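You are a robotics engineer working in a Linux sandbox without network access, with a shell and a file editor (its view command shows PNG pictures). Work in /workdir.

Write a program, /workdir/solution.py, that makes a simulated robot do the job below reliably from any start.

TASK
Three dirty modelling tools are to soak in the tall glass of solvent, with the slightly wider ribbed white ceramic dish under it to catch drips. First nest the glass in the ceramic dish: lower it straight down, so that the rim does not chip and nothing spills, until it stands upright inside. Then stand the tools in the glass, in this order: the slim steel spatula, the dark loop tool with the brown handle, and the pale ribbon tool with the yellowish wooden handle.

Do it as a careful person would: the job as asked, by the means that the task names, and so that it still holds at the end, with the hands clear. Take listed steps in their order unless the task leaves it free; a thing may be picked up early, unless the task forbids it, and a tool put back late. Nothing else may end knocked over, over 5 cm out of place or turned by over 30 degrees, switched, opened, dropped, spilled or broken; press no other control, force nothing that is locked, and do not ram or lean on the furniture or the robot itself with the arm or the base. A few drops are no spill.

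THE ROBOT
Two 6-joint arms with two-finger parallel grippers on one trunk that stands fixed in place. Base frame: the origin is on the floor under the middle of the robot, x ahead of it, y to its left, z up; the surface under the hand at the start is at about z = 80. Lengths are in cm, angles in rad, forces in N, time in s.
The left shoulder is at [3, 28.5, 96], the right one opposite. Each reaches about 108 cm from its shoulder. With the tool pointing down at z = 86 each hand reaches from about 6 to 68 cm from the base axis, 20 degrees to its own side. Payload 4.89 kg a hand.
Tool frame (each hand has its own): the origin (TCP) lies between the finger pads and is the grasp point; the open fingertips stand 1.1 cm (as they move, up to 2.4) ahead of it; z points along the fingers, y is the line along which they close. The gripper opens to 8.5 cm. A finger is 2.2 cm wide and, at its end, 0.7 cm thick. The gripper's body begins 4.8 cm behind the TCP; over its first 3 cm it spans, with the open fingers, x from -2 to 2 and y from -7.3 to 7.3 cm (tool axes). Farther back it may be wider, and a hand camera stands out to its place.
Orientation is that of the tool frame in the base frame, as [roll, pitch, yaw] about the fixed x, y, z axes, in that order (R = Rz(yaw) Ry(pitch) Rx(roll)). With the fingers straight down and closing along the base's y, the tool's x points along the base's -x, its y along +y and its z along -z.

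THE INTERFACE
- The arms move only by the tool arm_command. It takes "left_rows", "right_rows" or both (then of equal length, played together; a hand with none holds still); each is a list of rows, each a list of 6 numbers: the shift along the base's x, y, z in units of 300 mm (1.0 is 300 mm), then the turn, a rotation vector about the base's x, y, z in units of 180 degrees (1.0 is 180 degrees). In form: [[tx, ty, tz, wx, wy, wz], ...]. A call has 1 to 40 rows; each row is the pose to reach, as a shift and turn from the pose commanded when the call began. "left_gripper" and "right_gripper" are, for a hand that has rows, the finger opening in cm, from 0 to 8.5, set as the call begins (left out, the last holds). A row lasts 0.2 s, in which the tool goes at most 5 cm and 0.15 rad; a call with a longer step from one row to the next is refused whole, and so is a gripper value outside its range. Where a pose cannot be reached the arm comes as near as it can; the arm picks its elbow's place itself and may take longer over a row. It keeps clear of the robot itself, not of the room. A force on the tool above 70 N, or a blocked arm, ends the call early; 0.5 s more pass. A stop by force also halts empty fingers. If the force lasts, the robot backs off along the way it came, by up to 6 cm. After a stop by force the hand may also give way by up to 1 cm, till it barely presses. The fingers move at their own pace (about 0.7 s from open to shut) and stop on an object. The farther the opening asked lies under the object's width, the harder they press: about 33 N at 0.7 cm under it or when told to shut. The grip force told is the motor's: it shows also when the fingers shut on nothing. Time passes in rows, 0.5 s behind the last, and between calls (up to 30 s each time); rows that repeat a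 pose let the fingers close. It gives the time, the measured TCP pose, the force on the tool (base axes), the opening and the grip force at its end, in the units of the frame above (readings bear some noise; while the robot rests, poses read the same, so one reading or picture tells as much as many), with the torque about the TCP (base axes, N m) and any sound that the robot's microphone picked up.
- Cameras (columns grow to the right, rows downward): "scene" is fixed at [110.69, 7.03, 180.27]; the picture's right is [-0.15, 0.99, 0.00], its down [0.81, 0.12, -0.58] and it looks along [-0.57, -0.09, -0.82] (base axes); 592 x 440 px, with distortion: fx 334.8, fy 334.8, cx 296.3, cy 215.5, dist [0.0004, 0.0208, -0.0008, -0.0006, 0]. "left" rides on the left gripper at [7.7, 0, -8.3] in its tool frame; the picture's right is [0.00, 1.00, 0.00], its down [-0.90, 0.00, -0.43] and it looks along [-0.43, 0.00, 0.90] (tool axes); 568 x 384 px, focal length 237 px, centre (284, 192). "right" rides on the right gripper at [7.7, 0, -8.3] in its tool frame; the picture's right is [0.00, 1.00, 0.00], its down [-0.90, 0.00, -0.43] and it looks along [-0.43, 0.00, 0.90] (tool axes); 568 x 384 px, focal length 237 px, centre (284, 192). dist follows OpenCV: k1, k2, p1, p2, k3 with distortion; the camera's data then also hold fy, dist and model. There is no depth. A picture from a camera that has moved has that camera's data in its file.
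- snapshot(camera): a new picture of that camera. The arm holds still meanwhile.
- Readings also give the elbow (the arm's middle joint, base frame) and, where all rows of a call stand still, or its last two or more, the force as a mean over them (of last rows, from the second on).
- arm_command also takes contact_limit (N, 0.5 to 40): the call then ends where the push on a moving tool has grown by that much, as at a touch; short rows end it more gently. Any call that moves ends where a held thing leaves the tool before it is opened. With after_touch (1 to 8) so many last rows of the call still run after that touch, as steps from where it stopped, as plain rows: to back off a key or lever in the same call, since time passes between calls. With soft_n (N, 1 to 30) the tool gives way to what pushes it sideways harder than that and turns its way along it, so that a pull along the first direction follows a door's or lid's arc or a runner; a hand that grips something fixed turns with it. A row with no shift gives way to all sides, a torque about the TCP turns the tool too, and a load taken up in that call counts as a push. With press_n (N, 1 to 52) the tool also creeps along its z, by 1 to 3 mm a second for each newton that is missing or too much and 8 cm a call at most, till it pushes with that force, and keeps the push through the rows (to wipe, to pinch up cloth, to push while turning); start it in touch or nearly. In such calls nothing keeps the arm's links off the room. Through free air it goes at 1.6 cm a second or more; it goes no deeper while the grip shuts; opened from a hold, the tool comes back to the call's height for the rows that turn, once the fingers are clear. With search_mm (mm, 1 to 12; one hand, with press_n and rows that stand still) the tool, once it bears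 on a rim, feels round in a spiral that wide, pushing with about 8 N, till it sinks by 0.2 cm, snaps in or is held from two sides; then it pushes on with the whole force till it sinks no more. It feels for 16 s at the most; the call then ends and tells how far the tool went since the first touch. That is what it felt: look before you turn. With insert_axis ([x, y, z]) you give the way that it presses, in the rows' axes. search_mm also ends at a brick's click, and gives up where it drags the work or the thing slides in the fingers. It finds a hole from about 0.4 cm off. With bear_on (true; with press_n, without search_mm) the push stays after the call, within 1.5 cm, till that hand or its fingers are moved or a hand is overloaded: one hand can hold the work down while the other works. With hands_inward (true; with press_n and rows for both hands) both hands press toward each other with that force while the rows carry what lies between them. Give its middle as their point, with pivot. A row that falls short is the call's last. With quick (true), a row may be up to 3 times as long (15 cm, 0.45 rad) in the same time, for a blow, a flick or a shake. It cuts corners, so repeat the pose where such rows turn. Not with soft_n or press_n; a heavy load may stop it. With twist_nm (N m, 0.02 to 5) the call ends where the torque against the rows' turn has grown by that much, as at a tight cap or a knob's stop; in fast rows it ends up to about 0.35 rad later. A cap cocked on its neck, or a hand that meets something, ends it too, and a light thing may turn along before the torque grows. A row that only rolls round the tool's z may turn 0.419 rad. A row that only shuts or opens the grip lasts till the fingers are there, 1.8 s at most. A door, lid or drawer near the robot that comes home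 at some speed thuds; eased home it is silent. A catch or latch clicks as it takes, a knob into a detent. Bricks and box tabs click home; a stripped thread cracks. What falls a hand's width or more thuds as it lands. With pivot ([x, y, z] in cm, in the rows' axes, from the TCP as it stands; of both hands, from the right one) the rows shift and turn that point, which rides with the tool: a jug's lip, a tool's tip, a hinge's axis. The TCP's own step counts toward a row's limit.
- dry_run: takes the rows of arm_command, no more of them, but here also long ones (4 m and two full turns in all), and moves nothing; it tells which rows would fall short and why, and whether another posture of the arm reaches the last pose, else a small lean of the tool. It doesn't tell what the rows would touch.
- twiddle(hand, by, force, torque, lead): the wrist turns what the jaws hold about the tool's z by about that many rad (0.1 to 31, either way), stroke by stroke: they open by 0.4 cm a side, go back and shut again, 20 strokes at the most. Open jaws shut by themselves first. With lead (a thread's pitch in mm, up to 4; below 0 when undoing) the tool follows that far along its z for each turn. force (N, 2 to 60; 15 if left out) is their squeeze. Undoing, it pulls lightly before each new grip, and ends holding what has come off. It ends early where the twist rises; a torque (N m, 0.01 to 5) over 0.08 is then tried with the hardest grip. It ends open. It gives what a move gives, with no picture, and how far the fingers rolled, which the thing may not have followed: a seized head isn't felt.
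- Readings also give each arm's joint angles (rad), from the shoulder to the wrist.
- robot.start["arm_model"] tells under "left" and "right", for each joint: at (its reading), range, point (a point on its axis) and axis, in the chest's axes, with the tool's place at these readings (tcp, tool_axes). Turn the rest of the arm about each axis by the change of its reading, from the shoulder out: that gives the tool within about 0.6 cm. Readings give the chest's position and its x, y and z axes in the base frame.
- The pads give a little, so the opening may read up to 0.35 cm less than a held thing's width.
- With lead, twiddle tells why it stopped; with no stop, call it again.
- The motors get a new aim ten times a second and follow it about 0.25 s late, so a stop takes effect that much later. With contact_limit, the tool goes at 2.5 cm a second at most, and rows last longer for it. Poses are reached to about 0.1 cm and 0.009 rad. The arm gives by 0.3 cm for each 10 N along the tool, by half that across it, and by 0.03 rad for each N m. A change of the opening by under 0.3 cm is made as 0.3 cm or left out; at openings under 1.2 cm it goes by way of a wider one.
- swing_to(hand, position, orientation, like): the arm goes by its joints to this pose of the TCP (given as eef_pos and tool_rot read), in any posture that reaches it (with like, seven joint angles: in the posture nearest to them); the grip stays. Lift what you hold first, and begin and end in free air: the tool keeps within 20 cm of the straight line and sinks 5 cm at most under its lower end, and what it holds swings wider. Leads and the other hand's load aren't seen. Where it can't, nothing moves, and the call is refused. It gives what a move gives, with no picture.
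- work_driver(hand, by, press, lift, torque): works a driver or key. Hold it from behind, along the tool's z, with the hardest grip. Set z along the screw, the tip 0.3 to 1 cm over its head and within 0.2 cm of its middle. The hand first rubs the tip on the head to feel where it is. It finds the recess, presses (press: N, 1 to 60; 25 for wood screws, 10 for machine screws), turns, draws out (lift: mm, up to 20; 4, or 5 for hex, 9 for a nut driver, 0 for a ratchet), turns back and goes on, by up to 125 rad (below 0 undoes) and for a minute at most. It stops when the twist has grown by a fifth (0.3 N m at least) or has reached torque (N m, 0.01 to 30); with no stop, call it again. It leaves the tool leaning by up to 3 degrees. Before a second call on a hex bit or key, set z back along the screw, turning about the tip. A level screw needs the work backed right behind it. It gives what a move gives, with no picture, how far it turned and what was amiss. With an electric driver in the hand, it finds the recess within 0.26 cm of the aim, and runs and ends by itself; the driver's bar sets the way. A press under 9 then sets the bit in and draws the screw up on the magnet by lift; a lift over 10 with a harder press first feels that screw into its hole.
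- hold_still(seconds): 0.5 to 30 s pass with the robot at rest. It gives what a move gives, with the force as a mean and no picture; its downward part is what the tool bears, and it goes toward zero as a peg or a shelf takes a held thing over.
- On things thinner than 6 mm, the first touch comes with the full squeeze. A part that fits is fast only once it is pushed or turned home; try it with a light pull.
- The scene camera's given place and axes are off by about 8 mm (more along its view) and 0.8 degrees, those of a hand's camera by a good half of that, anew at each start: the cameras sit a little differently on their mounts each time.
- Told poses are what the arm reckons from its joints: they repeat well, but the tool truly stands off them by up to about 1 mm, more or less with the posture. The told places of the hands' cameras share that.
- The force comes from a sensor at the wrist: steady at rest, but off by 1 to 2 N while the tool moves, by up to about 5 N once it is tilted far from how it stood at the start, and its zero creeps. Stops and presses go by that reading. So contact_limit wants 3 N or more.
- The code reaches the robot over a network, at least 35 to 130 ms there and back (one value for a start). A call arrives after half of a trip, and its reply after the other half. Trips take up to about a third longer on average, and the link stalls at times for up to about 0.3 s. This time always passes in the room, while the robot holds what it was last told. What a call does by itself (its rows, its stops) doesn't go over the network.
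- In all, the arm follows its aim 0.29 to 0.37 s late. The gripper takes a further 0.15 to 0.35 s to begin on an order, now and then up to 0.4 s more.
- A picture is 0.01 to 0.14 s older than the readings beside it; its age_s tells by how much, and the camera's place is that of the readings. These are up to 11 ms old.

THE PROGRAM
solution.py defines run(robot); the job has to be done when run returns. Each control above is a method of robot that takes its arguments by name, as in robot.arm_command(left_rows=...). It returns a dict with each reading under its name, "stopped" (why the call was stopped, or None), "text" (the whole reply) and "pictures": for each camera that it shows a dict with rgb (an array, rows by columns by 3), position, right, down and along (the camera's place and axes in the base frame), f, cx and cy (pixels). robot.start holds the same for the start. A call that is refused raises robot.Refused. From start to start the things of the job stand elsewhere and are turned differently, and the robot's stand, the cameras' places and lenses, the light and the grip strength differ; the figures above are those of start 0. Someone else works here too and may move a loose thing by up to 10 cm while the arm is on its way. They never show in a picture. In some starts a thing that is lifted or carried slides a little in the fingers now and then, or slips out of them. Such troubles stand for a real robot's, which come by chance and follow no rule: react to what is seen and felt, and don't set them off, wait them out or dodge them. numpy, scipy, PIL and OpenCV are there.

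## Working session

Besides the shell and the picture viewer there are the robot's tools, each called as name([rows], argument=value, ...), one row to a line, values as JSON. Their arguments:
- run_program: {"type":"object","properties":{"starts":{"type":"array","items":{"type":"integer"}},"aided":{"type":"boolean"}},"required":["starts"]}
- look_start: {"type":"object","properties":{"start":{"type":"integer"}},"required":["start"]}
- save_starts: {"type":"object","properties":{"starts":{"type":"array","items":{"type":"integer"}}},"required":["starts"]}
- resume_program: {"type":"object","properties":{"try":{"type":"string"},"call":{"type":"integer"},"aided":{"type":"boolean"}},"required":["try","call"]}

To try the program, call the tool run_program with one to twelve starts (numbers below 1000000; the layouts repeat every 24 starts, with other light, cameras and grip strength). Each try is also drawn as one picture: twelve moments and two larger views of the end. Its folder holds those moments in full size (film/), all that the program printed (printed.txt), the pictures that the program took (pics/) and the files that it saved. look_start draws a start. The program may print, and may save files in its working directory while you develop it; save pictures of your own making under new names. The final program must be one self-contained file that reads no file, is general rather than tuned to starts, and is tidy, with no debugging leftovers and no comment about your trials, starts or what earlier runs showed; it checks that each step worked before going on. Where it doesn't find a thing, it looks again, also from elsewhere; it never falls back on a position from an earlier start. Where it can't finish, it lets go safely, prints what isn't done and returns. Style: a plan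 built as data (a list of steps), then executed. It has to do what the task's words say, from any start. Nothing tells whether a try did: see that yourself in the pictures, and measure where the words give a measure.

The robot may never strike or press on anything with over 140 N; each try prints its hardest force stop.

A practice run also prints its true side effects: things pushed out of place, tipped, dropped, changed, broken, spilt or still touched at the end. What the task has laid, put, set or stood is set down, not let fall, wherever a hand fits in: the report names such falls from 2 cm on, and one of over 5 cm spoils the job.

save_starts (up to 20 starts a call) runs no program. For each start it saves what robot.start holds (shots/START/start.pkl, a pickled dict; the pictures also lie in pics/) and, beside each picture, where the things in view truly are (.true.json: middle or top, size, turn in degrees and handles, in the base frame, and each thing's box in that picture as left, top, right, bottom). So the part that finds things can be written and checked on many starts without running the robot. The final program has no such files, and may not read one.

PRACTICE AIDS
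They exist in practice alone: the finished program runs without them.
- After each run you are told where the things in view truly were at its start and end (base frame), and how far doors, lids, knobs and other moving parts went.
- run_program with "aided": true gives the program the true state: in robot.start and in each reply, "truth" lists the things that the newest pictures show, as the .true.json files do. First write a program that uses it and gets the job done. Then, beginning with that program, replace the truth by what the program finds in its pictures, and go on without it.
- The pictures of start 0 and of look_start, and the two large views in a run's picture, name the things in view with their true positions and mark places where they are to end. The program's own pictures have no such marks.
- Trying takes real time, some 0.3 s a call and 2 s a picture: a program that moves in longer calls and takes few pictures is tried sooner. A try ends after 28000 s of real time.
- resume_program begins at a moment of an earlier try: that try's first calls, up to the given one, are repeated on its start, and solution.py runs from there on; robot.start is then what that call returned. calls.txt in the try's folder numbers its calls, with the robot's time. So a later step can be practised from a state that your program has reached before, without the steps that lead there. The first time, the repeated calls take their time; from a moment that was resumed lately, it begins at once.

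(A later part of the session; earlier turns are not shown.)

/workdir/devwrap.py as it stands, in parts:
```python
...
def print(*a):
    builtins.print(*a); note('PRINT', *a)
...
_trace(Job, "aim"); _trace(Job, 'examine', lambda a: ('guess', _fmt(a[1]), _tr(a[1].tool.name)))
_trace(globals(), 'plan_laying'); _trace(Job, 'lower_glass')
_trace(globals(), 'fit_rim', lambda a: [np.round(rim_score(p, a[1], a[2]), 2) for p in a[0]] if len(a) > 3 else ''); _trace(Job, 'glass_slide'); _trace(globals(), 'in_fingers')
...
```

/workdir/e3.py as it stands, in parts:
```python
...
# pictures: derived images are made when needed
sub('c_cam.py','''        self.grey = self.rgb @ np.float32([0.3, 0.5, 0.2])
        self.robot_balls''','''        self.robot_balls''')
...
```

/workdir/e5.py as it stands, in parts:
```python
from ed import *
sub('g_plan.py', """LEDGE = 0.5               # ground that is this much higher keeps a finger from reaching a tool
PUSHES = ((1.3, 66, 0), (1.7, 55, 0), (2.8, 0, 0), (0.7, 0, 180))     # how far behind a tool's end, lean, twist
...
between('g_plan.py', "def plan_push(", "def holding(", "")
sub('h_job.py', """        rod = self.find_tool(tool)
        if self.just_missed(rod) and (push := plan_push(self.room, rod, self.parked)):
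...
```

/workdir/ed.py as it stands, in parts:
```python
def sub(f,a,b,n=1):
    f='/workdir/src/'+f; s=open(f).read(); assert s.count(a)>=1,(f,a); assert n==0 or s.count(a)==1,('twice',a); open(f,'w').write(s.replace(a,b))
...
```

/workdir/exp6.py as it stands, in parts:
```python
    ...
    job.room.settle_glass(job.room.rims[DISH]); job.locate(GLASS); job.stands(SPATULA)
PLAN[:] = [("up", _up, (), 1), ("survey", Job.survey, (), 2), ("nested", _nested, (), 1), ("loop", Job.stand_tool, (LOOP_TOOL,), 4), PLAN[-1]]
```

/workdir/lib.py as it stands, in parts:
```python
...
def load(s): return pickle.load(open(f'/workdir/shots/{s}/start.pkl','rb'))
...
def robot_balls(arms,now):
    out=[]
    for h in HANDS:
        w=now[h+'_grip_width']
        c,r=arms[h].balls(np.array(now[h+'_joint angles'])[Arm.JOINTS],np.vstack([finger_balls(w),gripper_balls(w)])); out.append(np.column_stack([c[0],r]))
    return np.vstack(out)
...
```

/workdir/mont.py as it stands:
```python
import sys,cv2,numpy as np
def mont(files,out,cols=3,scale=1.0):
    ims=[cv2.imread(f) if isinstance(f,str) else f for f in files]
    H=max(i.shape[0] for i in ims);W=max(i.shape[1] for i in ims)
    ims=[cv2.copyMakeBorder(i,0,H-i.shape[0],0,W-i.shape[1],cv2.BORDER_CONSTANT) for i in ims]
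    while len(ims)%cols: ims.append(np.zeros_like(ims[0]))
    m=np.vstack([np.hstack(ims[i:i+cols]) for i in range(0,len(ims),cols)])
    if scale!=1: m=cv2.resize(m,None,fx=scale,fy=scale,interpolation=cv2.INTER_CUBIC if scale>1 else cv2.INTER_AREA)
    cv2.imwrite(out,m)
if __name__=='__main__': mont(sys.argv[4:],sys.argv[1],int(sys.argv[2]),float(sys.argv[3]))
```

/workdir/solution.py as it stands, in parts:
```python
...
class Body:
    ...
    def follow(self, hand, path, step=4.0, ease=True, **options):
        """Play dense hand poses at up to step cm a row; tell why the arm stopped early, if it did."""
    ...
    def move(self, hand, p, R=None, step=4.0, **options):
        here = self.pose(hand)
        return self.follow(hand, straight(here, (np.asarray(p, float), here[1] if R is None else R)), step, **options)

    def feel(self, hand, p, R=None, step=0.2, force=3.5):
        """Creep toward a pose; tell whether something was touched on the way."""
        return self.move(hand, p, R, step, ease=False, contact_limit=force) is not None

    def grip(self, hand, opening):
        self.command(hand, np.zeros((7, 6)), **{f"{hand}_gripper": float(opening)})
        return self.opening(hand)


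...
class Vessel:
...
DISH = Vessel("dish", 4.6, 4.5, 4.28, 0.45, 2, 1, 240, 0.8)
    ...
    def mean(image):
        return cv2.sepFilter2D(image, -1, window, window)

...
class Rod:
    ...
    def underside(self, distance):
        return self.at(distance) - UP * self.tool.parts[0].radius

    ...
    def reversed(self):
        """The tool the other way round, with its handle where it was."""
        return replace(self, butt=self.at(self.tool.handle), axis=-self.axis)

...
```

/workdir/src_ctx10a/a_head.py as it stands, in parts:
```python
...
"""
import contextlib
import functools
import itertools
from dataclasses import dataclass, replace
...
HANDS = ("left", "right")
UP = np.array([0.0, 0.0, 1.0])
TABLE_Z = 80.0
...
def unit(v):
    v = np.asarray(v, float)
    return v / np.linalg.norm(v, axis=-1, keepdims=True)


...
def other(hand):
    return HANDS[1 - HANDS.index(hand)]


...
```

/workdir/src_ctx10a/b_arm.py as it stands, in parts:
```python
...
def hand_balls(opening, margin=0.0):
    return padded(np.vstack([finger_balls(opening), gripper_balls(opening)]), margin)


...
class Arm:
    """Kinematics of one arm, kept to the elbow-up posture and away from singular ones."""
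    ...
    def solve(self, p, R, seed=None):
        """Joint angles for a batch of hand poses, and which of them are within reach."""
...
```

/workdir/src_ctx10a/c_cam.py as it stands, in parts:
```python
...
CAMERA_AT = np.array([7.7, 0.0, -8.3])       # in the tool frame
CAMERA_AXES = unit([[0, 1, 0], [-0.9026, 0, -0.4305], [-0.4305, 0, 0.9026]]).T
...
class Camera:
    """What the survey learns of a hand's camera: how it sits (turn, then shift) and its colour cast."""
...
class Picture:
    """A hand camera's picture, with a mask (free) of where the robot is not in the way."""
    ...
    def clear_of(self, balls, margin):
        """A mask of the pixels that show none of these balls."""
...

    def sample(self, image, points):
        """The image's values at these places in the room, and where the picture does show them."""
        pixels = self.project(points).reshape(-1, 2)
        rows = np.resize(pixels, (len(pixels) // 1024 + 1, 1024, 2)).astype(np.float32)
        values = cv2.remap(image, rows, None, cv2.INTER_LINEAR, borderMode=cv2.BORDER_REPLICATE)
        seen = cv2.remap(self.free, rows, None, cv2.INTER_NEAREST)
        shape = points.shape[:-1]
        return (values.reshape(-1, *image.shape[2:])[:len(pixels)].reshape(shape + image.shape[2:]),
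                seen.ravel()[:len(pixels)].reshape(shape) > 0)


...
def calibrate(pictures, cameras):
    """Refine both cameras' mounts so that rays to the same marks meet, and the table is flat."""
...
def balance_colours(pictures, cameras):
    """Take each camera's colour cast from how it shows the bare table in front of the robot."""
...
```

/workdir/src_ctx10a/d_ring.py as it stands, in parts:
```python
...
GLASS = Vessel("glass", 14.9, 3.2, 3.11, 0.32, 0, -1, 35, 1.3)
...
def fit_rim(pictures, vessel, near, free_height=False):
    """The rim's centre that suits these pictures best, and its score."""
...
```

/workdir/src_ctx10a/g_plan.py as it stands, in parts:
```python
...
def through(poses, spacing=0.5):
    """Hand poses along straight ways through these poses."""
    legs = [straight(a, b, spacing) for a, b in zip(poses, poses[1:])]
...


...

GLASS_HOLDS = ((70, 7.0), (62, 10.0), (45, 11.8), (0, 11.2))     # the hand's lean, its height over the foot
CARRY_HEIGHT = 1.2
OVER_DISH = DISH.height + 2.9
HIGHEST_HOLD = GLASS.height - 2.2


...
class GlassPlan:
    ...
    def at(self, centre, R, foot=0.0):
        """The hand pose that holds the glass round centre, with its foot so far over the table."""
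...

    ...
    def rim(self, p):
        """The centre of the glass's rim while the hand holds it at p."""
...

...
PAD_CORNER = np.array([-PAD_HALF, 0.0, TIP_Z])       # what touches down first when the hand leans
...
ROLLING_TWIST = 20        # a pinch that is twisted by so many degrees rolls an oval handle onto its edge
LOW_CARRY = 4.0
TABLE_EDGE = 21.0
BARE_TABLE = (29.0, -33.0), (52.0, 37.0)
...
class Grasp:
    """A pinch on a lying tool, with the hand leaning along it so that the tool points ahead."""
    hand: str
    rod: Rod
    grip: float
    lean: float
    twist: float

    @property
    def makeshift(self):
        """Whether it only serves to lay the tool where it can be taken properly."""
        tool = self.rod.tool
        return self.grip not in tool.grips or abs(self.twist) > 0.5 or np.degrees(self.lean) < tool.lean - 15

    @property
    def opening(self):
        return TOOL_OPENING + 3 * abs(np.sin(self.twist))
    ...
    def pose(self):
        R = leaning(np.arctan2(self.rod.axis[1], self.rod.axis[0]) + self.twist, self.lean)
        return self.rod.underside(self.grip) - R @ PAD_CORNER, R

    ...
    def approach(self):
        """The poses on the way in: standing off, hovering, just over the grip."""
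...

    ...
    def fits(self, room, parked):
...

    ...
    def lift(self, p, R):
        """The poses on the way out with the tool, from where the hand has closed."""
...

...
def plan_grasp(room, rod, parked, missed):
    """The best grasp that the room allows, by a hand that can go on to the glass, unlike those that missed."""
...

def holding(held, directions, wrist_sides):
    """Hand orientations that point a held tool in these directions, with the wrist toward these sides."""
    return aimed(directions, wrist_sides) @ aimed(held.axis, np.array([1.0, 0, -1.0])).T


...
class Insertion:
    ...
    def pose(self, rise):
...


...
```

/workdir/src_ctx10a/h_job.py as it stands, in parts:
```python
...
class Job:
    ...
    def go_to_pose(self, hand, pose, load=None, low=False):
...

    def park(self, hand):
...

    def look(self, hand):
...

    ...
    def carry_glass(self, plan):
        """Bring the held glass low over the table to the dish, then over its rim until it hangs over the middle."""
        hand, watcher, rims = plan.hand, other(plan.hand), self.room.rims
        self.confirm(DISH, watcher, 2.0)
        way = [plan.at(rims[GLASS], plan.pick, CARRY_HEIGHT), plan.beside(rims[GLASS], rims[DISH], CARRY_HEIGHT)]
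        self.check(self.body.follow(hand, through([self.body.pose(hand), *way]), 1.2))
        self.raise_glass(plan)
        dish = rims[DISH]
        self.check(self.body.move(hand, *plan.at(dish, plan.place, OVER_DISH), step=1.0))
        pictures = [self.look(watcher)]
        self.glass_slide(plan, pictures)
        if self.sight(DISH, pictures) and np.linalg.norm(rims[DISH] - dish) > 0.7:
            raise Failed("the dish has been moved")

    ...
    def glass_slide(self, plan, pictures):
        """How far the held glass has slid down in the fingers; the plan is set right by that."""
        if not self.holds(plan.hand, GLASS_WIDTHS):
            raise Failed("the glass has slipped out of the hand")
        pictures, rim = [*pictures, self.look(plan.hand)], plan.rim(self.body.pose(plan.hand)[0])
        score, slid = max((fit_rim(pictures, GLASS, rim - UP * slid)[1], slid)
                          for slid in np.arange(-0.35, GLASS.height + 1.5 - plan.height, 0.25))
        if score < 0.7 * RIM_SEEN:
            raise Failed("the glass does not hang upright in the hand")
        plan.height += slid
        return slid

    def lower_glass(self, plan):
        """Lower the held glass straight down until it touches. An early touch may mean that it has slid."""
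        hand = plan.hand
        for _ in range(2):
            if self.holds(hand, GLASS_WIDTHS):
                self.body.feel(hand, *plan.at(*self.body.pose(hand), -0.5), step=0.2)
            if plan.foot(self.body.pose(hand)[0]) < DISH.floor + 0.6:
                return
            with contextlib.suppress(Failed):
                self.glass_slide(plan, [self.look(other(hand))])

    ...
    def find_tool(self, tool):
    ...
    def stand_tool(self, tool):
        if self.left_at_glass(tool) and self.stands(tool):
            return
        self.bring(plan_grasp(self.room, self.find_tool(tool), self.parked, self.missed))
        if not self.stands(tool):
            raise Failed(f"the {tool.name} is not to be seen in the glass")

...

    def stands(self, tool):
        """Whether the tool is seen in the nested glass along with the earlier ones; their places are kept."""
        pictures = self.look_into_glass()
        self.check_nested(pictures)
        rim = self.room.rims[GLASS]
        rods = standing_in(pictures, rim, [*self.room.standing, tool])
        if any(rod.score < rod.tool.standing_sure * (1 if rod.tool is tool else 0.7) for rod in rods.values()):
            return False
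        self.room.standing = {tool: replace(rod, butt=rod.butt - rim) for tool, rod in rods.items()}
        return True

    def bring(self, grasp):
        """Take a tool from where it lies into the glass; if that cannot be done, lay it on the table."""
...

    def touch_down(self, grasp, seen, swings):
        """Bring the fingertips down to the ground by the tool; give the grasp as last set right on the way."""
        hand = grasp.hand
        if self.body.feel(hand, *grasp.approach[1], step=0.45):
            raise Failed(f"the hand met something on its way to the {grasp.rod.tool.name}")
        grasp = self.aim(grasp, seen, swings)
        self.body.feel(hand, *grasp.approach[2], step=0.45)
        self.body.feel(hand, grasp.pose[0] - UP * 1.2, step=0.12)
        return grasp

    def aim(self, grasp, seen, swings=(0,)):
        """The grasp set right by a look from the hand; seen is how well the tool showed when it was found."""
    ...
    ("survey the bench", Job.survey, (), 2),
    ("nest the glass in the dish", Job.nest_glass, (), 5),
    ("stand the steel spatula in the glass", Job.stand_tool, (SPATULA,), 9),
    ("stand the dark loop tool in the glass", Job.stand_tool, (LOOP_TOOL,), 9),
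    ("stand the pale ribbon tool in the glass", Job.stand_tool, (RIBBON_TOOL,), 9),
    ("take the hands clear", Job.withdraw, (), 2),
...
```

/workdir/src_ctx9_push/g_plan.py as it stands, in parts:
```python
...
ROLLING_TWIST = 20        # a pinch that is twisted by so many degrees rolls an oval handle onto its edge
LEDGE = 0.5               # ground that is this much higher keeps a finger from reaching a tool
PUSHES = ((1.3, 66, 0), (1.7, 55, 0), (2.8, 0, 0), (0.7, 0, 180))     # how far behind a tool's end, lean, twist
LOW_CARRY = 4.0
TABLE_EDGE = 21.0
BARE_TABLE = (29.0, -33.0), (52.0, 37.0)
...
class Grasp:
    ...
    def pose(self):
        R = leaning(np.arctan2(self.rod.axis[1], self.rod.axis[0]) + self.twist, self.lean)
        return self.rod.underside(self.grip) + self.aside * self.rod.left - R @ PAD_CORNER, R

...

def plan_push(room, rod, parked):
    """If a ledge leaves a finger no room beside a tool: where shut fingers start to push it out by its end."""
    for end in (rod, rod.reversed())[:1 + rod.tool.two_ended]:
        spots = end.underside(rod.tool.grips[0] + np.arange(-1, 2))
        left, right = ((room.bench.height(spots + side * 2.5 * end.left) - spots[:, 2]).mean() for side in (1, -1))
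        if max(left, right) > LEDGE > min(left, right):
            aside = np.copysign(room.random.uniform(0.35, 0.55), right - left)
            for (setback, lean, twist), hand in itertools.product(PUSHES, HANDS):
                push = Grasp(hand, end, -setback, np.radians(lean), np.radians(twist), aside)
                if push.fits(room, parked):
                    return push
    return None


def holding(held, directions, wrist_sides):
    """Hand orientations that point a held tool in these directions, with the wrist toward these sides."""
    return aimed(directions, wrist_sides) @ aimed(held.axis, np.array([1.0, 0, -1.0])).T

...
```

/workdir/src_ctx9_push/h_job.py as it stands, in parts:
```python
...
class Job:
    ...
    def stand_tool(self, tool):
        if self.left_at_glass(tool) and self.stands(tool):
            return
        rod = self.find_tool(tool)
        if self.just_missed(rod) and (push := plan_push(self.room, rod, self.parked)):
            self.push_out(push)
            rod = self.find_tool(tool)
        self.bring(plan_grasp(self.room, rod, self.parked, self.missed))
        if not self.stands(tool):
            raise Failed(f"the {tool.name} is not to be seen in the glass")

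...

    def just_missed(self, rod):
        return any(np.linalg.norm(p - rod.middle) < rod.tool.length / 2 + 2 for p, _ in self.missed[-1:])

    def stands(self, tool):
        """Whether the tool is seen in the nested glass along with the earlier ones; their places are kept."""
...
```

```bash
cd /workdir && cat > t63.py <<'EOF'
from lib import *
import json, copy, sys
from PIL import Image
st = load(0); arms = {h: Arm(st, h) for h in HANDS}
def data(path):
    d = json.load(open(path + ".json")); d["rgb"] = np.array(Image.open(path + ".png").convert("RGB")); return d
def hand_pose(d):
    R = Rotation.from_matrix(np.column_stack([d["right"], d["down"], d["along"]]) @ CAMERA_AXES.T).as_matrix(); return np.array(d['position']) - R @ CAMERA_AT, R
def balls(h, d, w):
    q, ok = arms[h].solve(*hand_pose(d)); c, r = arms[h].balls(q, hand_balls(w)); return np.column_stack([c[0], r])
def cams_of(run):
    f = run + '/cams.pkl'; cams = {h: Camera() for h in HANDS}
    if not os.path.exists(f):
        fs = sorted(x[:-5] for x in glob.glob(run + '/pics/*.json') if 'true' not in x and 'scene' not in x and '/000_' not in x)[:30]
        P = []
        for x in fs:
            h = x.split('_')[-1]; d = data(x); P.append(Picture(cams[h], d, balls(h, d, 8.5)))
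        calibrate(P, list(cams.values())); balance_colours(P, list(cams.values()))
        pickle.dump({h: (c.mount, c.cast) for h, c in cams.items()}, open(f, 'wb'))
    for h, (m, c) in pickle.load(open(f, 'rb')).items(): cams[h].mount[:] = m; cams[h].cast = c
    return cams
def pair(a, b):
    cams = cams_of(a.split('/pics')[0]); ha, hb = a.split('_')[-1], b.split('_')[-1]; da, db = data(a), data(b)
    B = np.vstack([balls(ha, da, 8.5), balls(hb, db, 6.2)])
    return Picture(cams[ha], da, B), Picture(cams[hb], db, B)
def upto(p, point):
    p = copy.copy(p); near = np.linalg.norm(p.robot_balls[:, :3] - p.position, axis=1) < np.linalg.norm(point - p.position)
    p.free = p.clear_of(p.robot_balls[near], 0.3); return p
def slide(P, rim, h):
    r = [(fit_rim(P, GLASS, rim - UP * s)[1], s) for s in np.arange(-0.35, GLASS.height + 1.5 - h, 0.25)]
    sc, s = max(r); return '%.2f@%5.2f/%.2f' % (sc, s, max(a for a, b in r if abs(b - s) > 1.2))
if __name__ == '__main__':
    H = [x for x in pickle.load(open('held.pkl', 'rb')) if x[0][5:8] in sys.argv[1:]]
    for a, b, tcp, R, lean in H:
        h = 7 if lean > 66 else 10; rim = tcp + UP * (14.9 - h)
        P = pair(a, b); Q = [upto(p, rim) for p in P]
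        print(b[5:], 'old', slide(P, rim, h), 'new', slide(Q, rim, h), 'watcher', slide(Q[:1], rim, h), 'own', slide(Q[1:], rim, h), flush=True)
EOF
(python3 t63.py 048 > o0.txt 2>&1 &) ; python3 t63.py 047 035 > o1.txt 2>&1; sleep 20; cat o0.txt o1.txt
```

```text
048_start1024/pics/102_right old 0.74@-0.10/0.19 new 0.74@-0.10/0.14 watcher 0.78@-0.10/0.14 own 0.82@ 0.15/0.28
048_start1024/pics/105_right old 0.72@-0.10/0.18 new 0.88@-0.10/0.34 watcher 0.98@-0.10/0.52 own 0.70@-0.10/0.35
048_start1025/pics/101_left old 0.48@ 0.15/0.19 new 0.46@ 0.15/0.14 watcher 0.54@-0.10/0.20 own 0.58@ 0.15/0.17
048_start1025/pics/104_left old 0.50@ 0.15/0.18 new 0.40@ 0.15/0.19 watcher 0.44@-0.10/0.21 own 0.55@ 0.15/0.23
048_start1026/pics/099_right old 0.71@ 0.15/0.14 new 0.73@ 0.15/0.15 watcher 0.49@ 0.65/0.33 own 0.89@ 0.15/0.30
048_start1026/pics/103_right old 0.63@ 0.65/0.10 new 0.65@ 0.65/0.08 watcher 0.99@ 0.15/0.54 own 0.79@ 0.40/0.22
048_start1027/pics/099_right old 0.40@-0.10/0.18 new 0.48@-0.10/0.14 watcher 0.49@-0.10/0.12 own 0.53@-0.10/0.46
048_start1027/pics/128_right old 0.37@ 0.40/0.12 new 0.51@-0.10/0.11 watcher 0.51@-0.10/0.10 own 0.54@ 0.65/0.39
048_start1027/pics/161_right old 0.77@-0.10/0.16 new 0.64@-0.10/0.16 watcher 0.62@-0.10/0.07 own 0.77@-0.10/0.33
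048_start1027/pics/164_right old 0.87@-0.10/0.28 new 0.79@-0.10/0.22 watcher 0.79@-0.10/0.28 own 0.80@-0.10/0.46
048_start1028/pics/102_right old 0.64@-0.10/0.21 new 0.43@-0.10/0.11 watcher 0.43@-0.35/0.13 own 0.75@-0.10/0.29
048_start1028/pics/106_right old 0.74@-0.10/0.19 new 0.66@-0.10/0.11 watcher 0.79@-0.35/0.37 own 0.93@-0.10/0.30
048_start1029/pics/101_right old 0.76@ 0.15/0.23 new 0.67@ 0.15/0.11 watcher 0.65@-0.10/0.18 own 0.93@ 0.15/0.34
048_start1029/pics/104_right old 0.63@ 0.15/0.28 new 0.77@ 0.15/0.12 watcher 0.88@-0.10/0.45 own 0.80@ 0.15/0.38
048_start1030/pics/104_right old 0.71@-0.10/0.20 new 0.63@-0.10/0.13 watcher 0.62@-0.10/0.15 own 0.79@-0.10/0.35
048_start1030/pics/107_right old 0.33@ 0.15/0.20 new 0.72@-0.10/0.33 watcher 0.80@-0.10/0.47 own 0.41@ 2.40/0.35
048_start1031/pics/100_left old 0.53@-0.10/0.17 new 0.61@-0.10/0.16 watcher 0.69@-0.10/0.34 own 0.65@-0.10/0.22
048_start1031/pics/104_left old 0.29@ 0.15/0.21 new 0.29@-0.10/0.20 watcher 0.29@ 2.15/0.26 own 0.48@ 0.15/0.21
048_start1031/pics/138_left old 0.48@-0.10/0.16 new 0.51@ 0.15/0.17 watcher 0.70@ 0.15/0.31 own 0.73@-0.10/0.20
048_start1031/pics/141_left old 0.24@ 0.15/0.19 new 0.28@ 0.40/0.16 watcher 0.28@ 3.65/0.24 own 0.47@ 0.15/0.20
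048_start1031/pics/170_left old 0.68@-0.10/0.12 new 0.68@-0.10/0.11 watcher 0.77@-0.10/0.16 own 0.65@-0.10/0.30
048_start1031/pics/174_left old 0.39@-0.10/0.11 new 0.39@-0.10/0.10 watcher 0.38@-0.10/0.14 own 0.58@-0.10/0.23
048_start1032/pics/097_right old 0.64@-0.10/0.12 new 0.69@-0.10/0.17 watcher 0.79@-0.10/0.25 own 0.71@-0.10/0.20
048_start1032/pics/101_right old 0.61@ 0.15/0.12 new 0.77@-0.10/0.14 watcher 0.90@-0.35/0.41 own 0.84@ 0.15/0.24
048_start1033/pics/102_right old 0.61@-0.35/0.22 new 0.58@-0.35/0.15 watcher 0.64@ 0.15/0.19 own 0.36@ 0.15/0.35
048_start1033/pics/105_right old 0.35@-0.10/0.21 new 0.72@-0.10/0.22 watcher 0.80@-0.10/0.21 own 0.33@ 3.40/0.28
048_start1034/pics/098_right old 0.73@-0.10/0.16 new 0.68@-0.10/0.09 watcher 0.83@-0.10/0.16 own 0.80@ 0.15/0.26
048_start1034/pics/101_right old 0.66@ 1.15/0.28 new 0.56@ 1.15/0.24 watcher 0.32@ 0.90/0.17 own 0.96@ 1.15/0.42
048_start1035/pics/102_right old 0.73@-0.10/0.24 new 0.65@-0.10/0.17 watcher 0.77@-0.10/0.18 own 0.98@-0.10/0.26
048_start1035/pics/105_right old 0.78@ 0.15/0.16 new 0.77@ 0.15/0.16 watcher 0.96@-0.10/0.24 own 0.70@ 0.15/0.37
035_start1012/pics/097_right old 0.66@ 0.90/0.20 new 0.67@ 0.90/0.17 watcher 0.68@ 0.90/0.18 own 0.92@ 0.90/0.36
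035_start1012/pics/100_right old 0.62@ 0.90/0.18 new 0.70@ 0.90/0.18 watcher 0.68@ 0.65/0.19 own 0.90@ 0.90/0.47
035_start1013/pics/102_right old 0.58@ 1.15/0.14 new 0.63@ 1.15/0.15 watcher 0.58@ 0.65/0.12 own 0.86@ 1.15/0.34
035_start1013/pics/105_right old 0.59@ 1.15/0.17 new 0.61@ 1.15/0.15 watcher 0.72@ 0.90/0.14 own 0.82@ 1.15/0.35
035_start1014/pics/099_right old 0.56@-0.35/0.23 new 0.51@-0.10/0.16 watcher 0.75@-0.35/0.15 own 0.80@-0.10/0.29
035_start1015/pics/100_right old 0.70@ 0.15/0.21 new 0.66@ 0.15/0.18 watcher 0.86@-0.10/0.17 own 0.75@-0.10/0.58
035_start1016/pics/102_right old 0.84@-0.10/0.15 new 0.71@-0.10/0.15 watcher 0.74@-0.35/0.21 own 0.82@-0.10/0.29
035_start1017/pics/101_right old 0.99@-0.10/0.14 new 0.66@-0.10/0.12 watcher 0.76@-0.10/0.19 own 1.00@-0.10/0.25
035_start1018/pics/102_right old 0.58@ 1.15/0.17 new 0.59@ 1.15/0.13 watcher 0.52@ 1.15/0.05 own 0.87@ 1.40/0.48
035_start1018/pics/105_right old 0.72@ 1.40/0.19 new 0.57@ 1.40/0.21 watcher 0.59@ 0.90/0.08 own 0.90@ 1.40/0.53
035_start1019/pics/099_right old 0.83@-0.10/0.17 new 0.75@-0.10/0.17 watcher 0.62@ 0.15/0.19 own 1.00@-0.10/0.29
035_start1020/pics/103_right old 0.56@-0.10/0.23 new 0.61@-0.10/0.20 watcher 0.63@ 0.15/0.24 own 0.72@ 0.15/0.37
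035_start1021/pics/101_right old 0.70@-0.10/0.16 new 0.69@-0.10/0.16 watcher 0.83@-0.35/0.21 own 0.87@-0.10/0.25
035_start1022/pics/099_left old 0.46@-0.10/0.23 new 0.52@ 0.15/0.37 watcher 0.78@ 0.40/0.40 own 0.58@-0.10/0.30
035_start1023/pics/100_right old 0.80@-0.10/0.20 new 0.74@-0.10/0.14 watcher 0.73@-0.10/0.15 own 0.78@-0.10/0.30
047_start1003/pics/099_right old 0.34@ 4.40/0.12 new 0.26@ 3.15/0.23 watcher 0.33@ 3.90/0.20 own 0.59@ 3.65/0.47
047_start1003/pics/126_right old 0.33@ 2.65/0.25 new 0.50@ 2.65/0.25 watcher 0.63@ 2.90/0.15 own 0.71@ 2.90/0.38
047_start1003/pics/132_right old 0.43@ 2.65/0.18 new 0.58@ 2.65/0.21 watcher 0.79@ 2.40/0.13 own 0.76@ 2.90/0.37
047_start1014/pics/099_right old 0.32@ 2.65/0.07 new 0.68@ 2.40/0.27 watcher 0.72@ 2.65/0.25 own 0.89@ 2.90/0.54
047_start1014/pics/129_right old 0.31@ 2.65/0.09 new 0.67@ 2.40/0.31 watcher 0.77@ 2.65/0.28 own 0.92@ 2.90/0.55
047_start1014/pics/135_right old 0.54@ 2.65/0.11 new 0.73@ 2.40/0.19 watcher 0.94@ 2.65/0.64 own 0.88@ 2.90/0.46
```

```bash
cd /workdir && cat > e6.py <<'EOF'
from ed import *
sub('a_head.py', "import contextlib\n", "import contextlib\nimport copy\n")
sub('c_cam.py', '''    def sample(self, image, points):''', '''    def up_to(self, point):
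        """The picture with only those parts of the robot masked that are nearer than the point."""
        picture, balls = copy.copy(self), self.robot_balls
        nearer = np.linalg.norm(balls[:, :3] - self.position, axis=1) < np.linalg.norm(point - self.position)
        picture.free = self.clear_of(balls[nearer], 0.3)
        return picture

    def sample(self, image, points):''')
sub('h_job.py', '''        pictures, rim = [*pictures, self.look(plan.hand)], plan.rim(self.body.pose(plan.hand)[0])
''', '''        rim = plan.rim(self.body.pose(plan.hand)[0])
        pictures = [picture.up_to(rim) for picture in (*pictures, self.look(plan.hand))]
''')
sub('h_job.py', '''"the glass does not hang upright in the hand"''', '''"the glass is not seen to hang upright in the hand"''')
sub('h_job.py', '''        pictures = [self.look(watcher)]
        self.glass_slide(plan, pictures)
''', '''        pictures = [self.look(watcher)]
        with contextlib.suppress(Failed):
            self.glass_slide(plan, pictures)
''')
sub('h_job.py', '''                self.body.feel(hand, *plan.at(*self.body.pose(hand), -0.5), step=0.2)
''', '''                self.body.feel(hand, np.r_[self.body.pose(hand)[0][:2], TABLE_Z + LOWEST_HOLD - 0.5], step=0.2)
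''')
sub('g_plan.py', '''GLASS_HOLDS = ((70, 7.0), (62, 10.0), (45, 11.8), (0, 11.2))     # the hand's lean, its height over the foot
''', '''LOWEST_HOLD, HIGHEST_HOLD = 7.0, GLASS.height - 2.2
GLASS_HOLDS = ((70, LOWEST_HOLD), (62, 10.0), (45, 11.8), (0, 11.2))     # the hand's lean, its height over the foot
''')
sub('g_plan.py', '''OVER_DISH = DISH.height + 2.9
HIGHEST_HOLD = GLASS.height - 2.2
''', '''OVER_DISH = DISH.height + 2.9
''')

sub('g_plan.py', """LOW_CARRY = 4.0
""", """LEDGE = 0.5               # ground that is this much higher keeps a finger from reaching a tool
PUSH_SETBACK, PUSH_STROKE = 1.5, 6.5
LOW_CARRY = 4.0
""")
sub('g_plan.py', "    twist: float\n", "    twist: float\n    aside: float = 0.0    # how far the hand is to the tool's left\n")
sub('g_plan.py', "self.rod.underside(self.grip) - R @ PAD_CORNER", "self.rod.underside(self.grip) + self.aside * self.rod.left - R @ PAD_CORNER")
sub('g_plan.py', "def holding(", '''def plan_push(room, rod, parked):
    """If a ledge leaves a finger no room beside a tool: where shut fingers start to push it along by its end."""
    height = room.bench.height
    for end in (rod, rod.reversed())[:1 + rod.tool.two_ended]:
        spots = end.underside(rod.tool.grips[0] + np.arange(-1, 2))
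        left, right = ((height(spots + side * 3.5 * end.left) - spots[:, 2]).mean() for side in (1, -1))
        onward = height(end.at(PUSH_STROKE + np.arange(rod.tool.handle + 1))) - height(spots).mean()
        if max(left, right) > LEDGE > min(left, right) and np.abs(onward).max() < 1.0:
            aside = np.copysign(room.random.uniform(0.35, 0.55), right - left)
            for lean, hand in itertools.product(np.radians([66, 55]), HANDS):
                push = Grasp(hand, end, -PUSH_SETBACK, lean, 0.0, aside)
                if push.fits(room, parked) and replace(push, grip=PUSH_STROKE).fits(room, parked):
                    return push
    return None


def holding(''')
sub('h_job.py', """        self.bring(plan_grasp(self.room, self.find_tool(tool), self.parked, self.missed))
""", """        rod = self.find_tool(tool)
        if self.just_missed(rod) and (push := plan_push(self.room, rod, self.parked)):
            self.push_along(push)
            rod = self.find_tool(tool)
        self.bring(plan_grasp(self.room, rod, self.parked, self.missed))
""")
sub('h_job.py', "    def stands(", '''    def just_missed(self, rod):
        return any(np.linalg.norm(p - rod.middle) < rod.tool.length / 2 + 2 for p, _ in self.missed[-1:])

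    def stands(''')
sub('h_job.py', "    def touch_down(self, grasp, seen, swings):", '''    def push_along(self, push):
        """Push a tool by its end with shut fingers, toward where there may be room to pinch it."""
        hand, seen = push.hand, push.rod.score
        self.park(other(hand))
        self.go_to_pose(hand, push.approach[0])
        self.body.grip(hand, 0.0)
        try:
            push = self.touch_down(self.aim(push, seen), seen)
            ahead = unit(push.rod.axis * [1, 1, 0])
            self.body.move(hand, self.body.pose(hand)[0] + UP * 0.15)
            self.body.feel(hand, self.body.pose(hand)[0] + (PUSH_SETBACK + PUSH_STROKE) * ahead, step=0.3)
            self.last_seen[push.rod.tool] = replace(push.rod, butt=push.rod.butt + PUSH_STROKE * ahead)
        finally:
            self.body.follow(hand, through(push.lift(*self.body.pose(hand))), 1.5)

    def touch_down(self, grasp, seen, swings=(0,)):''')
sub('h_job.py', "Job.nest_glass, (), 5)", "Job.nest_glass, (), 7)")
for t in 'SPATULA', 'LOOP_TOOL', 'RIBBON_TOOL': sub('h_job.py', "(%s,), 9)" % t, "(%s,), 16)" % t)
EOF
python3 e6.py && awk 'length>120' src/*.py; sed -i "s/_trace(globals(), 'plan_laying')/_trace(globals(), 'plan_laying'); _trace(globals(), 'plan_push'); _trace(Job, 'push_along')/" devwrap.py; sed -i 's/(LOOP_TOOL,), 4)/(LOOP_TOOL,), 8)/' exp6.py; cat src/*.py devwrap.py exp6.py > solution.py; sed -n 160,176p runs/048_start1029/calls.txt
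```

```text
160 406.6 s arm_command
161 406.7 s snapshot
162 412.4 s arm_command
163 412.5 s snapshot
164 426.4 s arm_command
165 429.7 s arm_command
166 429.7 s snapshot
167 433.7 s arm_command
168 433.7 s snapshot
169 435.4 s arm_command
170 438.6 s arm_command
171 441.1 s arm_command
172 443.4 s arm_command
173 449.4 s arm_command
174 452.5 s arm_command
175 458.2 s arm_command
176 458.2 s snapshot
```

resume_program(try="048_start1029", call=173, aided=true)

```text
start 1029: the program ran to its end; ended at 1110 s after 226 calls; force stops 0; side effects: none; picture: runs/049_start1029/film.png
truly, at the start (base frame, cm): tall glass middle [41.1, -32.9, 87.5], turned 66.0 degrees; spirit dish middle [30.2, 3.1, 82.3], turned -49.0 degrees; steel spatula middle [59.5, -8.8, 85.8], turned -95.0 degrees; dark loop tool middle [92.4, 14.7, 86.8], turned -69.0 degrees; pale ribbon tool middle [93.6, 6.0, 86.4], turned -43.0 degrees; clay nugget middle [66.2, -15.5, 86.0]; purple clay shaper middle [64.0, -8.6, 85.8], turned -107.0 degrees; calipers leg middle [50.0, -52.0, 80.4], turned to 0.0 degrees (shut -10.0, open 70.0)
truly, at the end (base frame, cm): tall glass middle [30.0, 2.9, 88.3], turned 71.0 degrees; spirit dish middle [30.2, 3.1, 82.3], turned -49.0 degrees; steel spatula middle [29.6, 4.3, 90.0], turned 103.0 degrees; dark loop tool middle [29.7, 1.5, 87.5], turned 14.0 degrees; pale ribbon tool middle [93.9, 5.5, 86.4], turned -46.0 degrees; clay pellet middle [49.9, 52.7, 81.2]; calipers leg middle [50.0, -52.0, 80.4], turned to 0.0 degrees (shut -10.0, open 70.0); clay pellet middle [50.7, 59.4, 81.1]; clay coil middle [54.2, 50.8, 81.0]; clay pellet middle [49.6, 63.2, 81.0]; calipers middle [54.0, -54.2, 80.4], turned -84.0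 degrees; aluminium tray middle [54.5, 55.5, 80.6], turned -86.0 degrees; clay coil middle [54.8, 60.7, 80.9]; clay pellet middle [58.7, 48.2, 81.2]; thick clay roll middle [58.6, 57.0, 81.4]
truly, parts that move: calipers leg turns from -10 (shut) to 70 (open) degrees: 0 at the start, 0 to 0 on the way, 0 at the end; bench cleaner bottle trigger turns from 0 (shut) to 20 (open) degrees: -0 at the start, -0 to -0 on the way, -0 at the end; pliers arm turns from 0 (shut) to 32 (open) degrees: 0 at the start, 0 to 0 on the way, 0 at the end; plywood turntable turns from 0 (shut) to 360 (open) degrees: 0 at the start, -3 to 0.1 on the way, -3 at the end
Trying to loop: the fingers did not close on the dark loop tool.
Trying to loop: the fingers did not close on the dark loop tool.
Trying to loop: the dark loop tool is no longer where it was.
Done: the glass stands in the dish with the tools in it.
```

resume_program(try="035_start1019", call=164, aided=true)

```text
start 1019: the program ran to its end; ended at 972 s after 196 calls; force stops 0; side effects: none; picture: runs/050_start1019/film.png
truly, at the start (base frame, cm): tall glass middle [26.8, -8.7, 87.5], turned 108.0 degrees; spirit dish middle [44.3, -10.1, 82.3], turned -74.0 degrees; steel spatula middle [59.5, -3.8, 85.8], turned -95.0 degrees; dark loop tool middle [92.4, 19.8, 86.8], turned -69.0 degrees; pale ribbon tool middle [93.6, 11.0, 86.4], turned -43.0 degrees
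truly, at the end (base frame, cm): tall glass middle [44.3, -10.2, 88.3], turned 109.0 degrees; spirit dish middle [44.3, -10.1, 82.3], turned -74.0 degrees; steel spatula middle [44.7, -8.4, 90.1], turned 77.0 degrees; dark loop tool middle [45.3, -11.4, 87.5], turned -163.0 degrees; pale ribbon tool middle [93.5, 11.1, 86.4], turned -42.0 degrees; clay pellet middle [49.9, 57.7, 81.2]; calipers leg middle [50.0, -47.0, 80.4], turned to 0.0 degrees (shut -10.0, open 70.0); clay coil middle [54.2, 55.8, 81.0]; calipers middle [54.1, -49.2, 80.4], turned -84.0 degrees; clay pellet middle [50.7, 64.4, 81.1]; clay pellet middle [58.7, 53.3, 81.2]; aluminium tray middle [54.5, 60.5, 80.6], turned -86.0 degrees; clay pellet middle [49.6, 68.2, 81.0]
truly, parts that move: calipers leg turns from -10 (shut) to 70 (open) degrees: 0 at the start, 0 to 0 on the way, 0 at the end; bench cleaner bottle trigger turns from 0 (shut) to 20 (open) degrees: -0 at the start, -0 to -0 on the way, -0 at the end; pliers arm turns from 0 (shut) to 32 (open) degrees: 0 at the start, 0 to 0 on the way, 0 at the end; plywood turntable turns from 0 (shut) to 360 (open) degrees: -0 at the start, -0.2 to 0.3 on the way, 0.3 at the end
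Trying to loop: the fingers did not close on the dark loop tool.
Trying to loop: the fingers did not close on the dark loop tool.
Done: the glass stands in the dish with the tools in it.
```

```bash
cd /workdir && ls && wc -l src/*.py && grep -v "pic \|MOVED clay\|fit_rod\|plan_insertion" runs/049_start1029/log.txt | cut -c1-230 | head -80
```

```text
D.pkl
OV.pkl
__pycache__
collect.py
dev.py
devwrap.py
e1.py
e2.py
e3.py
e4.py
e5.py
e6.py
ed.py
exp0.py
exp1.py
exp2.py
exp3.py
exp4.py
exp5.py
exp6.py
exp7a.py
exp7head.py
exp8.py
held.pkl
inglass.pkl
kin.py
lib.py
log.txt
m1.py
memlog.txt
mk.sh
mkcloud.py
mont.py
mounts.pkl
o0.txt
o1.txt
o12.txt
o13.txt
o2.txt
pics
prof.py
runs
shots
solution.py
src
src_ctx10a
src_ctx3
src_ctx4
src_ctx5
src_ctx6
src_ctx7
src_ctx8
src_ctx8b
src_ctx9_before
src_ctx9_push
start0
t1.py
t10.py
t11.py
t12.py
t13.py
t14.py
t15.py
t16.py
t17.py
t18.py
t19.py
t2.py
t20.py
t21.py
t22.py
t23.py
t24.py
t25.py
t26.py
t27.py
t28.py
t29.py
t3.py
t30.py
t31.py
t32.py
t33.py
t34.py
t35.py
t36.py
t37.py
t38.py
t39.py
t4.py
t40.py
t41.py
t42.py
t43.py
t44.py
t45.py
t5.py
t50.py
t51.py
t52.py
t6.py
t60.py
t61.py
t62.py
t63.py
t7.py
t8.py
t9.py
tab.py
unused.py
v
    76 src/a_head.py
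   197 src/b_arm.py
   144 src/c_cam.py
    81 src/d_ring.py
   142 src/e_map.py
   391 src/f_tool.py
   499 src/g_plan.py
   594 src/h_job.py
  2124 total
  452  480    grip  -> 8.52 
  524  565   fit_rim ['glass'] -> ([30.    3.71 94.9 ], 0.99) 
  524  565   fit_rim ['glass'] -> ([30.21  3.62 94.9 ], 0.93) 
  524  565   fit_rim ['glass'] -> ([30.08  3.15 94.9 ], 0.94) 
  524  567   fit_rim ['dish'] -> ([30.37  3.16 84.6 ], 0.83) 
  524  567   fit_rim ['dish'] -> ([30.29  3.18 84.6 ], 0.95) 
  524  567   fit_rim ['dish'] -> ([30.39  3.11 84.6 ], 0.76) 
  524  567   fit_rim ['dish'] -> ([30.29  3.03 84.6 ], 0.85) 
  524  567   fit_rim ['dish'] -> ([30.22  3.09 84.6 ], 0.96) 
  524  567   fit_rim ['dish'] -> ([30.16  3.01 84.6 ], 0.79) 
  524  567   fit_rim ['dish'] -> ([30.31  2.92 84.6 ], 0.61) 
  524  567   fit_rim ['dish'] -> ([30.14  3.2  84.6 ], 0.84) 
  524  567   fit_rim ['dish'] -> ([30.35  3.09 84.6 ], 0.82) 
  524  567   fit_rim ['dish'] -> ([30.14  3.13 84.6 ], 0.65) 
  524  567   fit_rim ['dish'] -> ([30.26  3.24 84.6 ], 0.58) 
  524  567   fit_rim ['dish'] -> ([30.28  2.98 84.6 ], 0.75) 
  524  567   fit_rim ['dish'] -> ([30.35  3.26 84.6 ], 0.74) 
  553  611     fit_rim ['glass'] -> ([30.02  2.89 95.7 ], 0.99) 
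  553  611    sight ['glass'] -> True (array([30.02,  2.89, 95.7 ]), 'TRUE [30.0, 2.9, 88.3] yaw 71.0 tilt 0 z [80.8, 95.8]')
  588  651      fit_rim ['glass'] -> ([29.91  2.85 95.7 ], 0.85) 
  588  651      fit_rim ['glass'] -> ([30.13  2.7  95.7 ], 0.93) 
  588  651      fit_rim ['glass'] -> ([30.28  3.02 95.7 ], 0.69) 
  588  651      fit_rim ['glass'] -> ([29.96  3.17 95.7 ], 0.87) 
  588  651     sight ['glass'] -> True (array([30.06,  2.93, 95.7 ]), 'TRUE [30.0, 2.9, 88.3] yaw 71.0 tilt 0 z [80.8, 95.8]')
  588  651      fit_rim ['dish'] -> ([30.45  3.19 84.6 ], 0.82) 
  588  651      fit_rim ['dish'] -> ([30.22  3.19 84.6 ], 0.84) 
  588  651      fit_rim ['dish'] -> ([30.17  3.09 84.6 ], 0.72) 
  588  651      fit_rim ['dish'] -> ([30.11  3.13 84.6 ], 0.72) 
  588  651      fit_rim ['dish'] -> ([30.17  3.08 84.6 ], 0.65) 
  588  651     sight ['dish'] -> True (array([30.23,  3.14, 84.6 ]), 'TRUE [30.2, 3.1, 82.3] yaw -49.0 tilt 0 z [80.0, 84.6]')
  588  651     fit_rim ['glass'] -> ([30.02  2.95 95.86], 0.76) [array([0.34, 0.4 ]), array([0.6, 0.9]), array([0.58, 1.  ]), array([0.42, 1.  ]), array([0.54, 1.  ])]
  588  652    standing_in  -> (Rod(steel  butt [29.13  6.12 98.1 ] tip [29.96  2.62 82.51] 0.71)) 
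  588  652   stands ['steel spatula'] -> True TRUE [29.6, 4.3, 90.0] yaw 103.0 tilt 77 z [82.1, 97.9]
  612  698    examine  -> Rod(dark l butt [90.77 23.89 86.1 ] tip [97.49 15.07 85.69] 0.76) ('guess', 'Rod(dark l butt [95.3  17.88 86.04] tip [88.55 26.68 86.36] 0.66)', 'TRUE [94.0, 19.7, 85.8] yaw -51.0 tilt 5 z [85.3, 86.4]')
  612  700   plan_grasp  -> Grasp(left 1.4 lean 60 twist 0)Rod(dark l butt [90.77 23.89 86.1 ] tip [97.49 15.07 85.69] 0.76) 
  632  717    grip  -> 2.68 
  632  718    aim  -> Grasp(left 1.4 lean 60 twist 0)Rod(dark l butt [90.65 23.94 86.1 ] tip [97.4  15.14 85.69] 0.71) 
  636  721    feel  -> False (array([ 0.01, -0.1 ,  0.04]), [-2.8, 0.4, -0.3], 2.68)
  636  721    aim  -> Grasp(left 1.4 lean 60 twist 0)Rod(dark l butt [90.61 23.84 86.1 ] tip [97.47 15.12 85.69] 0.70) 
  638  722    feel  -> False (array([-0.01,  0.02, -0.01]), [-2.4, 0.5, -0.2], 2.68)
  639  726    feel  -> True (array([-0.  ,  0.03,  2.06]), [-2.7, 0.1, 0.1], 2.68)
  642  729    grip  -> 0.00 
  644  735    grip  -> 2.68 
  647  738 PRINT Trying to loop: the fingers did not close on the dark loop tool.
  656  749     grip  -> 8.52 
  672  782    examine  -> Rod(dark l butt [90.66 23.85 85.89] tip [97.55 15.15 85.88] 0.76) ('guess', 'Rod(dark l butt [90.77 23.89 86.19] tip [97.5  15.06 86.04] 0.76)', 'TRUE [94.0, 19.7, 85.8] yaw -51.0 tilt 5 z [85.3, 86.4]')
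  672  782   plan_push  -> Grasp(left -1.5 lean 66 twist 0)Rod(dark l butt [90.66 23.85 85.89] tip [97.55 15.15 85.88] 0.76) 
  693  804    grip  -> 0.00 
  693  804    aim  -> Grasp(left -1.5 lean 66 twist 0)Rod(dark l butt [90.43 24.   85.89] tip [97.68 15.6  85.88] 0.70) 
  697  808    feel  -> False (array([-0.03,  0.05,  0.01]), [-2.8, 0.8, -0.5], 0.0)
  697  809    aim  -> Grasp(left -1.5 lean 66 twist 0)Rod(dark l butt [90.35 24.06 85.89] tip [97.59 15.64 85.88] 0.64) 
  698  810    feel  -> False (array([-0.01, -0.01,  0.03]), [-3.4, 0.6, -0.3], 0.0)
  700  814    feel  -> True (array([0.  , 0.03, 1.61]), [-2.9, 0.1, -0.1], 0.0)
  707  831    feel  -> True (array([-1.64,  1.85,  0.03]), [-2.8, 0.1, -0.4], 0.0)
  709  835   push_along  -> None 
  718  847     grip  -> 8.52 
  726  856       MOVED dark loop tool [95.0, 18.1, 85.8] -47.0 1 [85.4, 86.3]
  737  879    examine  -> Rod(dark l butt [91.47 22.09 86.07] tip [98.94 13.89 85.59] 0.76) ('guess', 'Rod(dark l butt [94.59 19.13 86.11] tip [101.82  10.71  85.99] 0.64)', 'TRUE [95.0, 18.1, 85.8] yaw -47.0 tilt 1 z [85.4, 86.3]
  763  920    examine  -> Rod(dark l butt [91.49 21.87 85.88] tip [99.09 13.78 85.64] 0.84) ('guess', 'Rod(dark l butt [91.47 22.09 86.07] tip [98.94 13.89 85.59] 0.76)', 'TRUE [95.0, 18.1, 85.8] yaw -47.0 tilt 1 z [85.4, 86.3]')
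  763  922   plan_grasp  -> Grasp(left 1.4 lean 60 twist 0)Rod(dark l butt [91.49 21.87 85.88] tip [99.09 13.78 85.64] 0.84) 
  784  941    grip  -> 2.76 
  784  941    aim  -> Grasp(left 1.4 lean 60 twist 0)Rod(dark l butt [91.25 22.2  85.89] tip [98.66 13.95 85.65] 0.68) 
  788  945    feel  -> False (array([-0.04,  0.02, -0.07]), [-2.8, 0.2, -0.5], 2.76)
  788  945    aim  -> Grasp(left 1.4 lean 60 twist 0)Rod(dark l butt [91.28 22.23 85.89] tip [98.64 13.92 85.65] 0.72) 
  790  947    feel  -> False (array([ 0.06, -0.05,  0.05]), [-2.4, 0.6, -0.2], 2.76)
  791  952    feel  -> True (array([ 0.04, -0.02,  2.23]), [-2.6, 0.4, 0.3], 2.76)
  794  956    grip  -> 0.00 
  796  962    grip  -> 2.68 
  798  965 PRINT Trying to loop: the fingers did not close on the dark loop tool.
  808  975     grip  -> 8.48 
  826 1001    examine  -> Rod(dark l butt [91.48 21.86 85.88] tip [99.11 13.8  85.66] 0.79) ('guess', 'Rod(dark l butt [91.49 21.87 86.14] tip [99.09 13.78 86.02] 0.84)', 'TRUE [95.0, 18.1, 85.8] yaw -47.0 tilt 1 z [85.4, 86.3]')
  826 1001   plan_push  -> Grasp(left -1.5 lean 55 twist 0)Rod(dark l butt [91.48 21.86 85.88] tip [99.11 13.8  85.66] 0.79) 
  841 1014    grip  -> 0.00 
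  841 1014    aim  -> Grasp(left -1.5 lean 55 twist 0)Rod(dark l butt [91.86 21.81 85.87] tip [99.13 13.43 85.66] 0.63) 
  845 1018    feel  -> False (array([-0.02, -0.02,  0.01]), [-2.7, 0.3, 0.1], 0.0)
  845 1019    aim  -> Grasp(left -1.5 lean 55 twist 0)Rod(dark l butt [91.45 21.73 85.87] tip [99.31 13.9  85.66] 0.68) 
  847 1021    feel  -> False (array([ 0.02,  0.06, -0.04]), [-2.4, 0.0, 0.3], 0.0)
  849 1026    feel  -> True (array([0.04, 0.07, 1.41]), [-2.3, 0.4, 0.1], 0.0)
  857 1047    feel  -> False (array([-0.07, -0.04,  0.05]), [-2.1, 0.5, -0.1], 0.0)
  859 1050   push_along  -> None 
```

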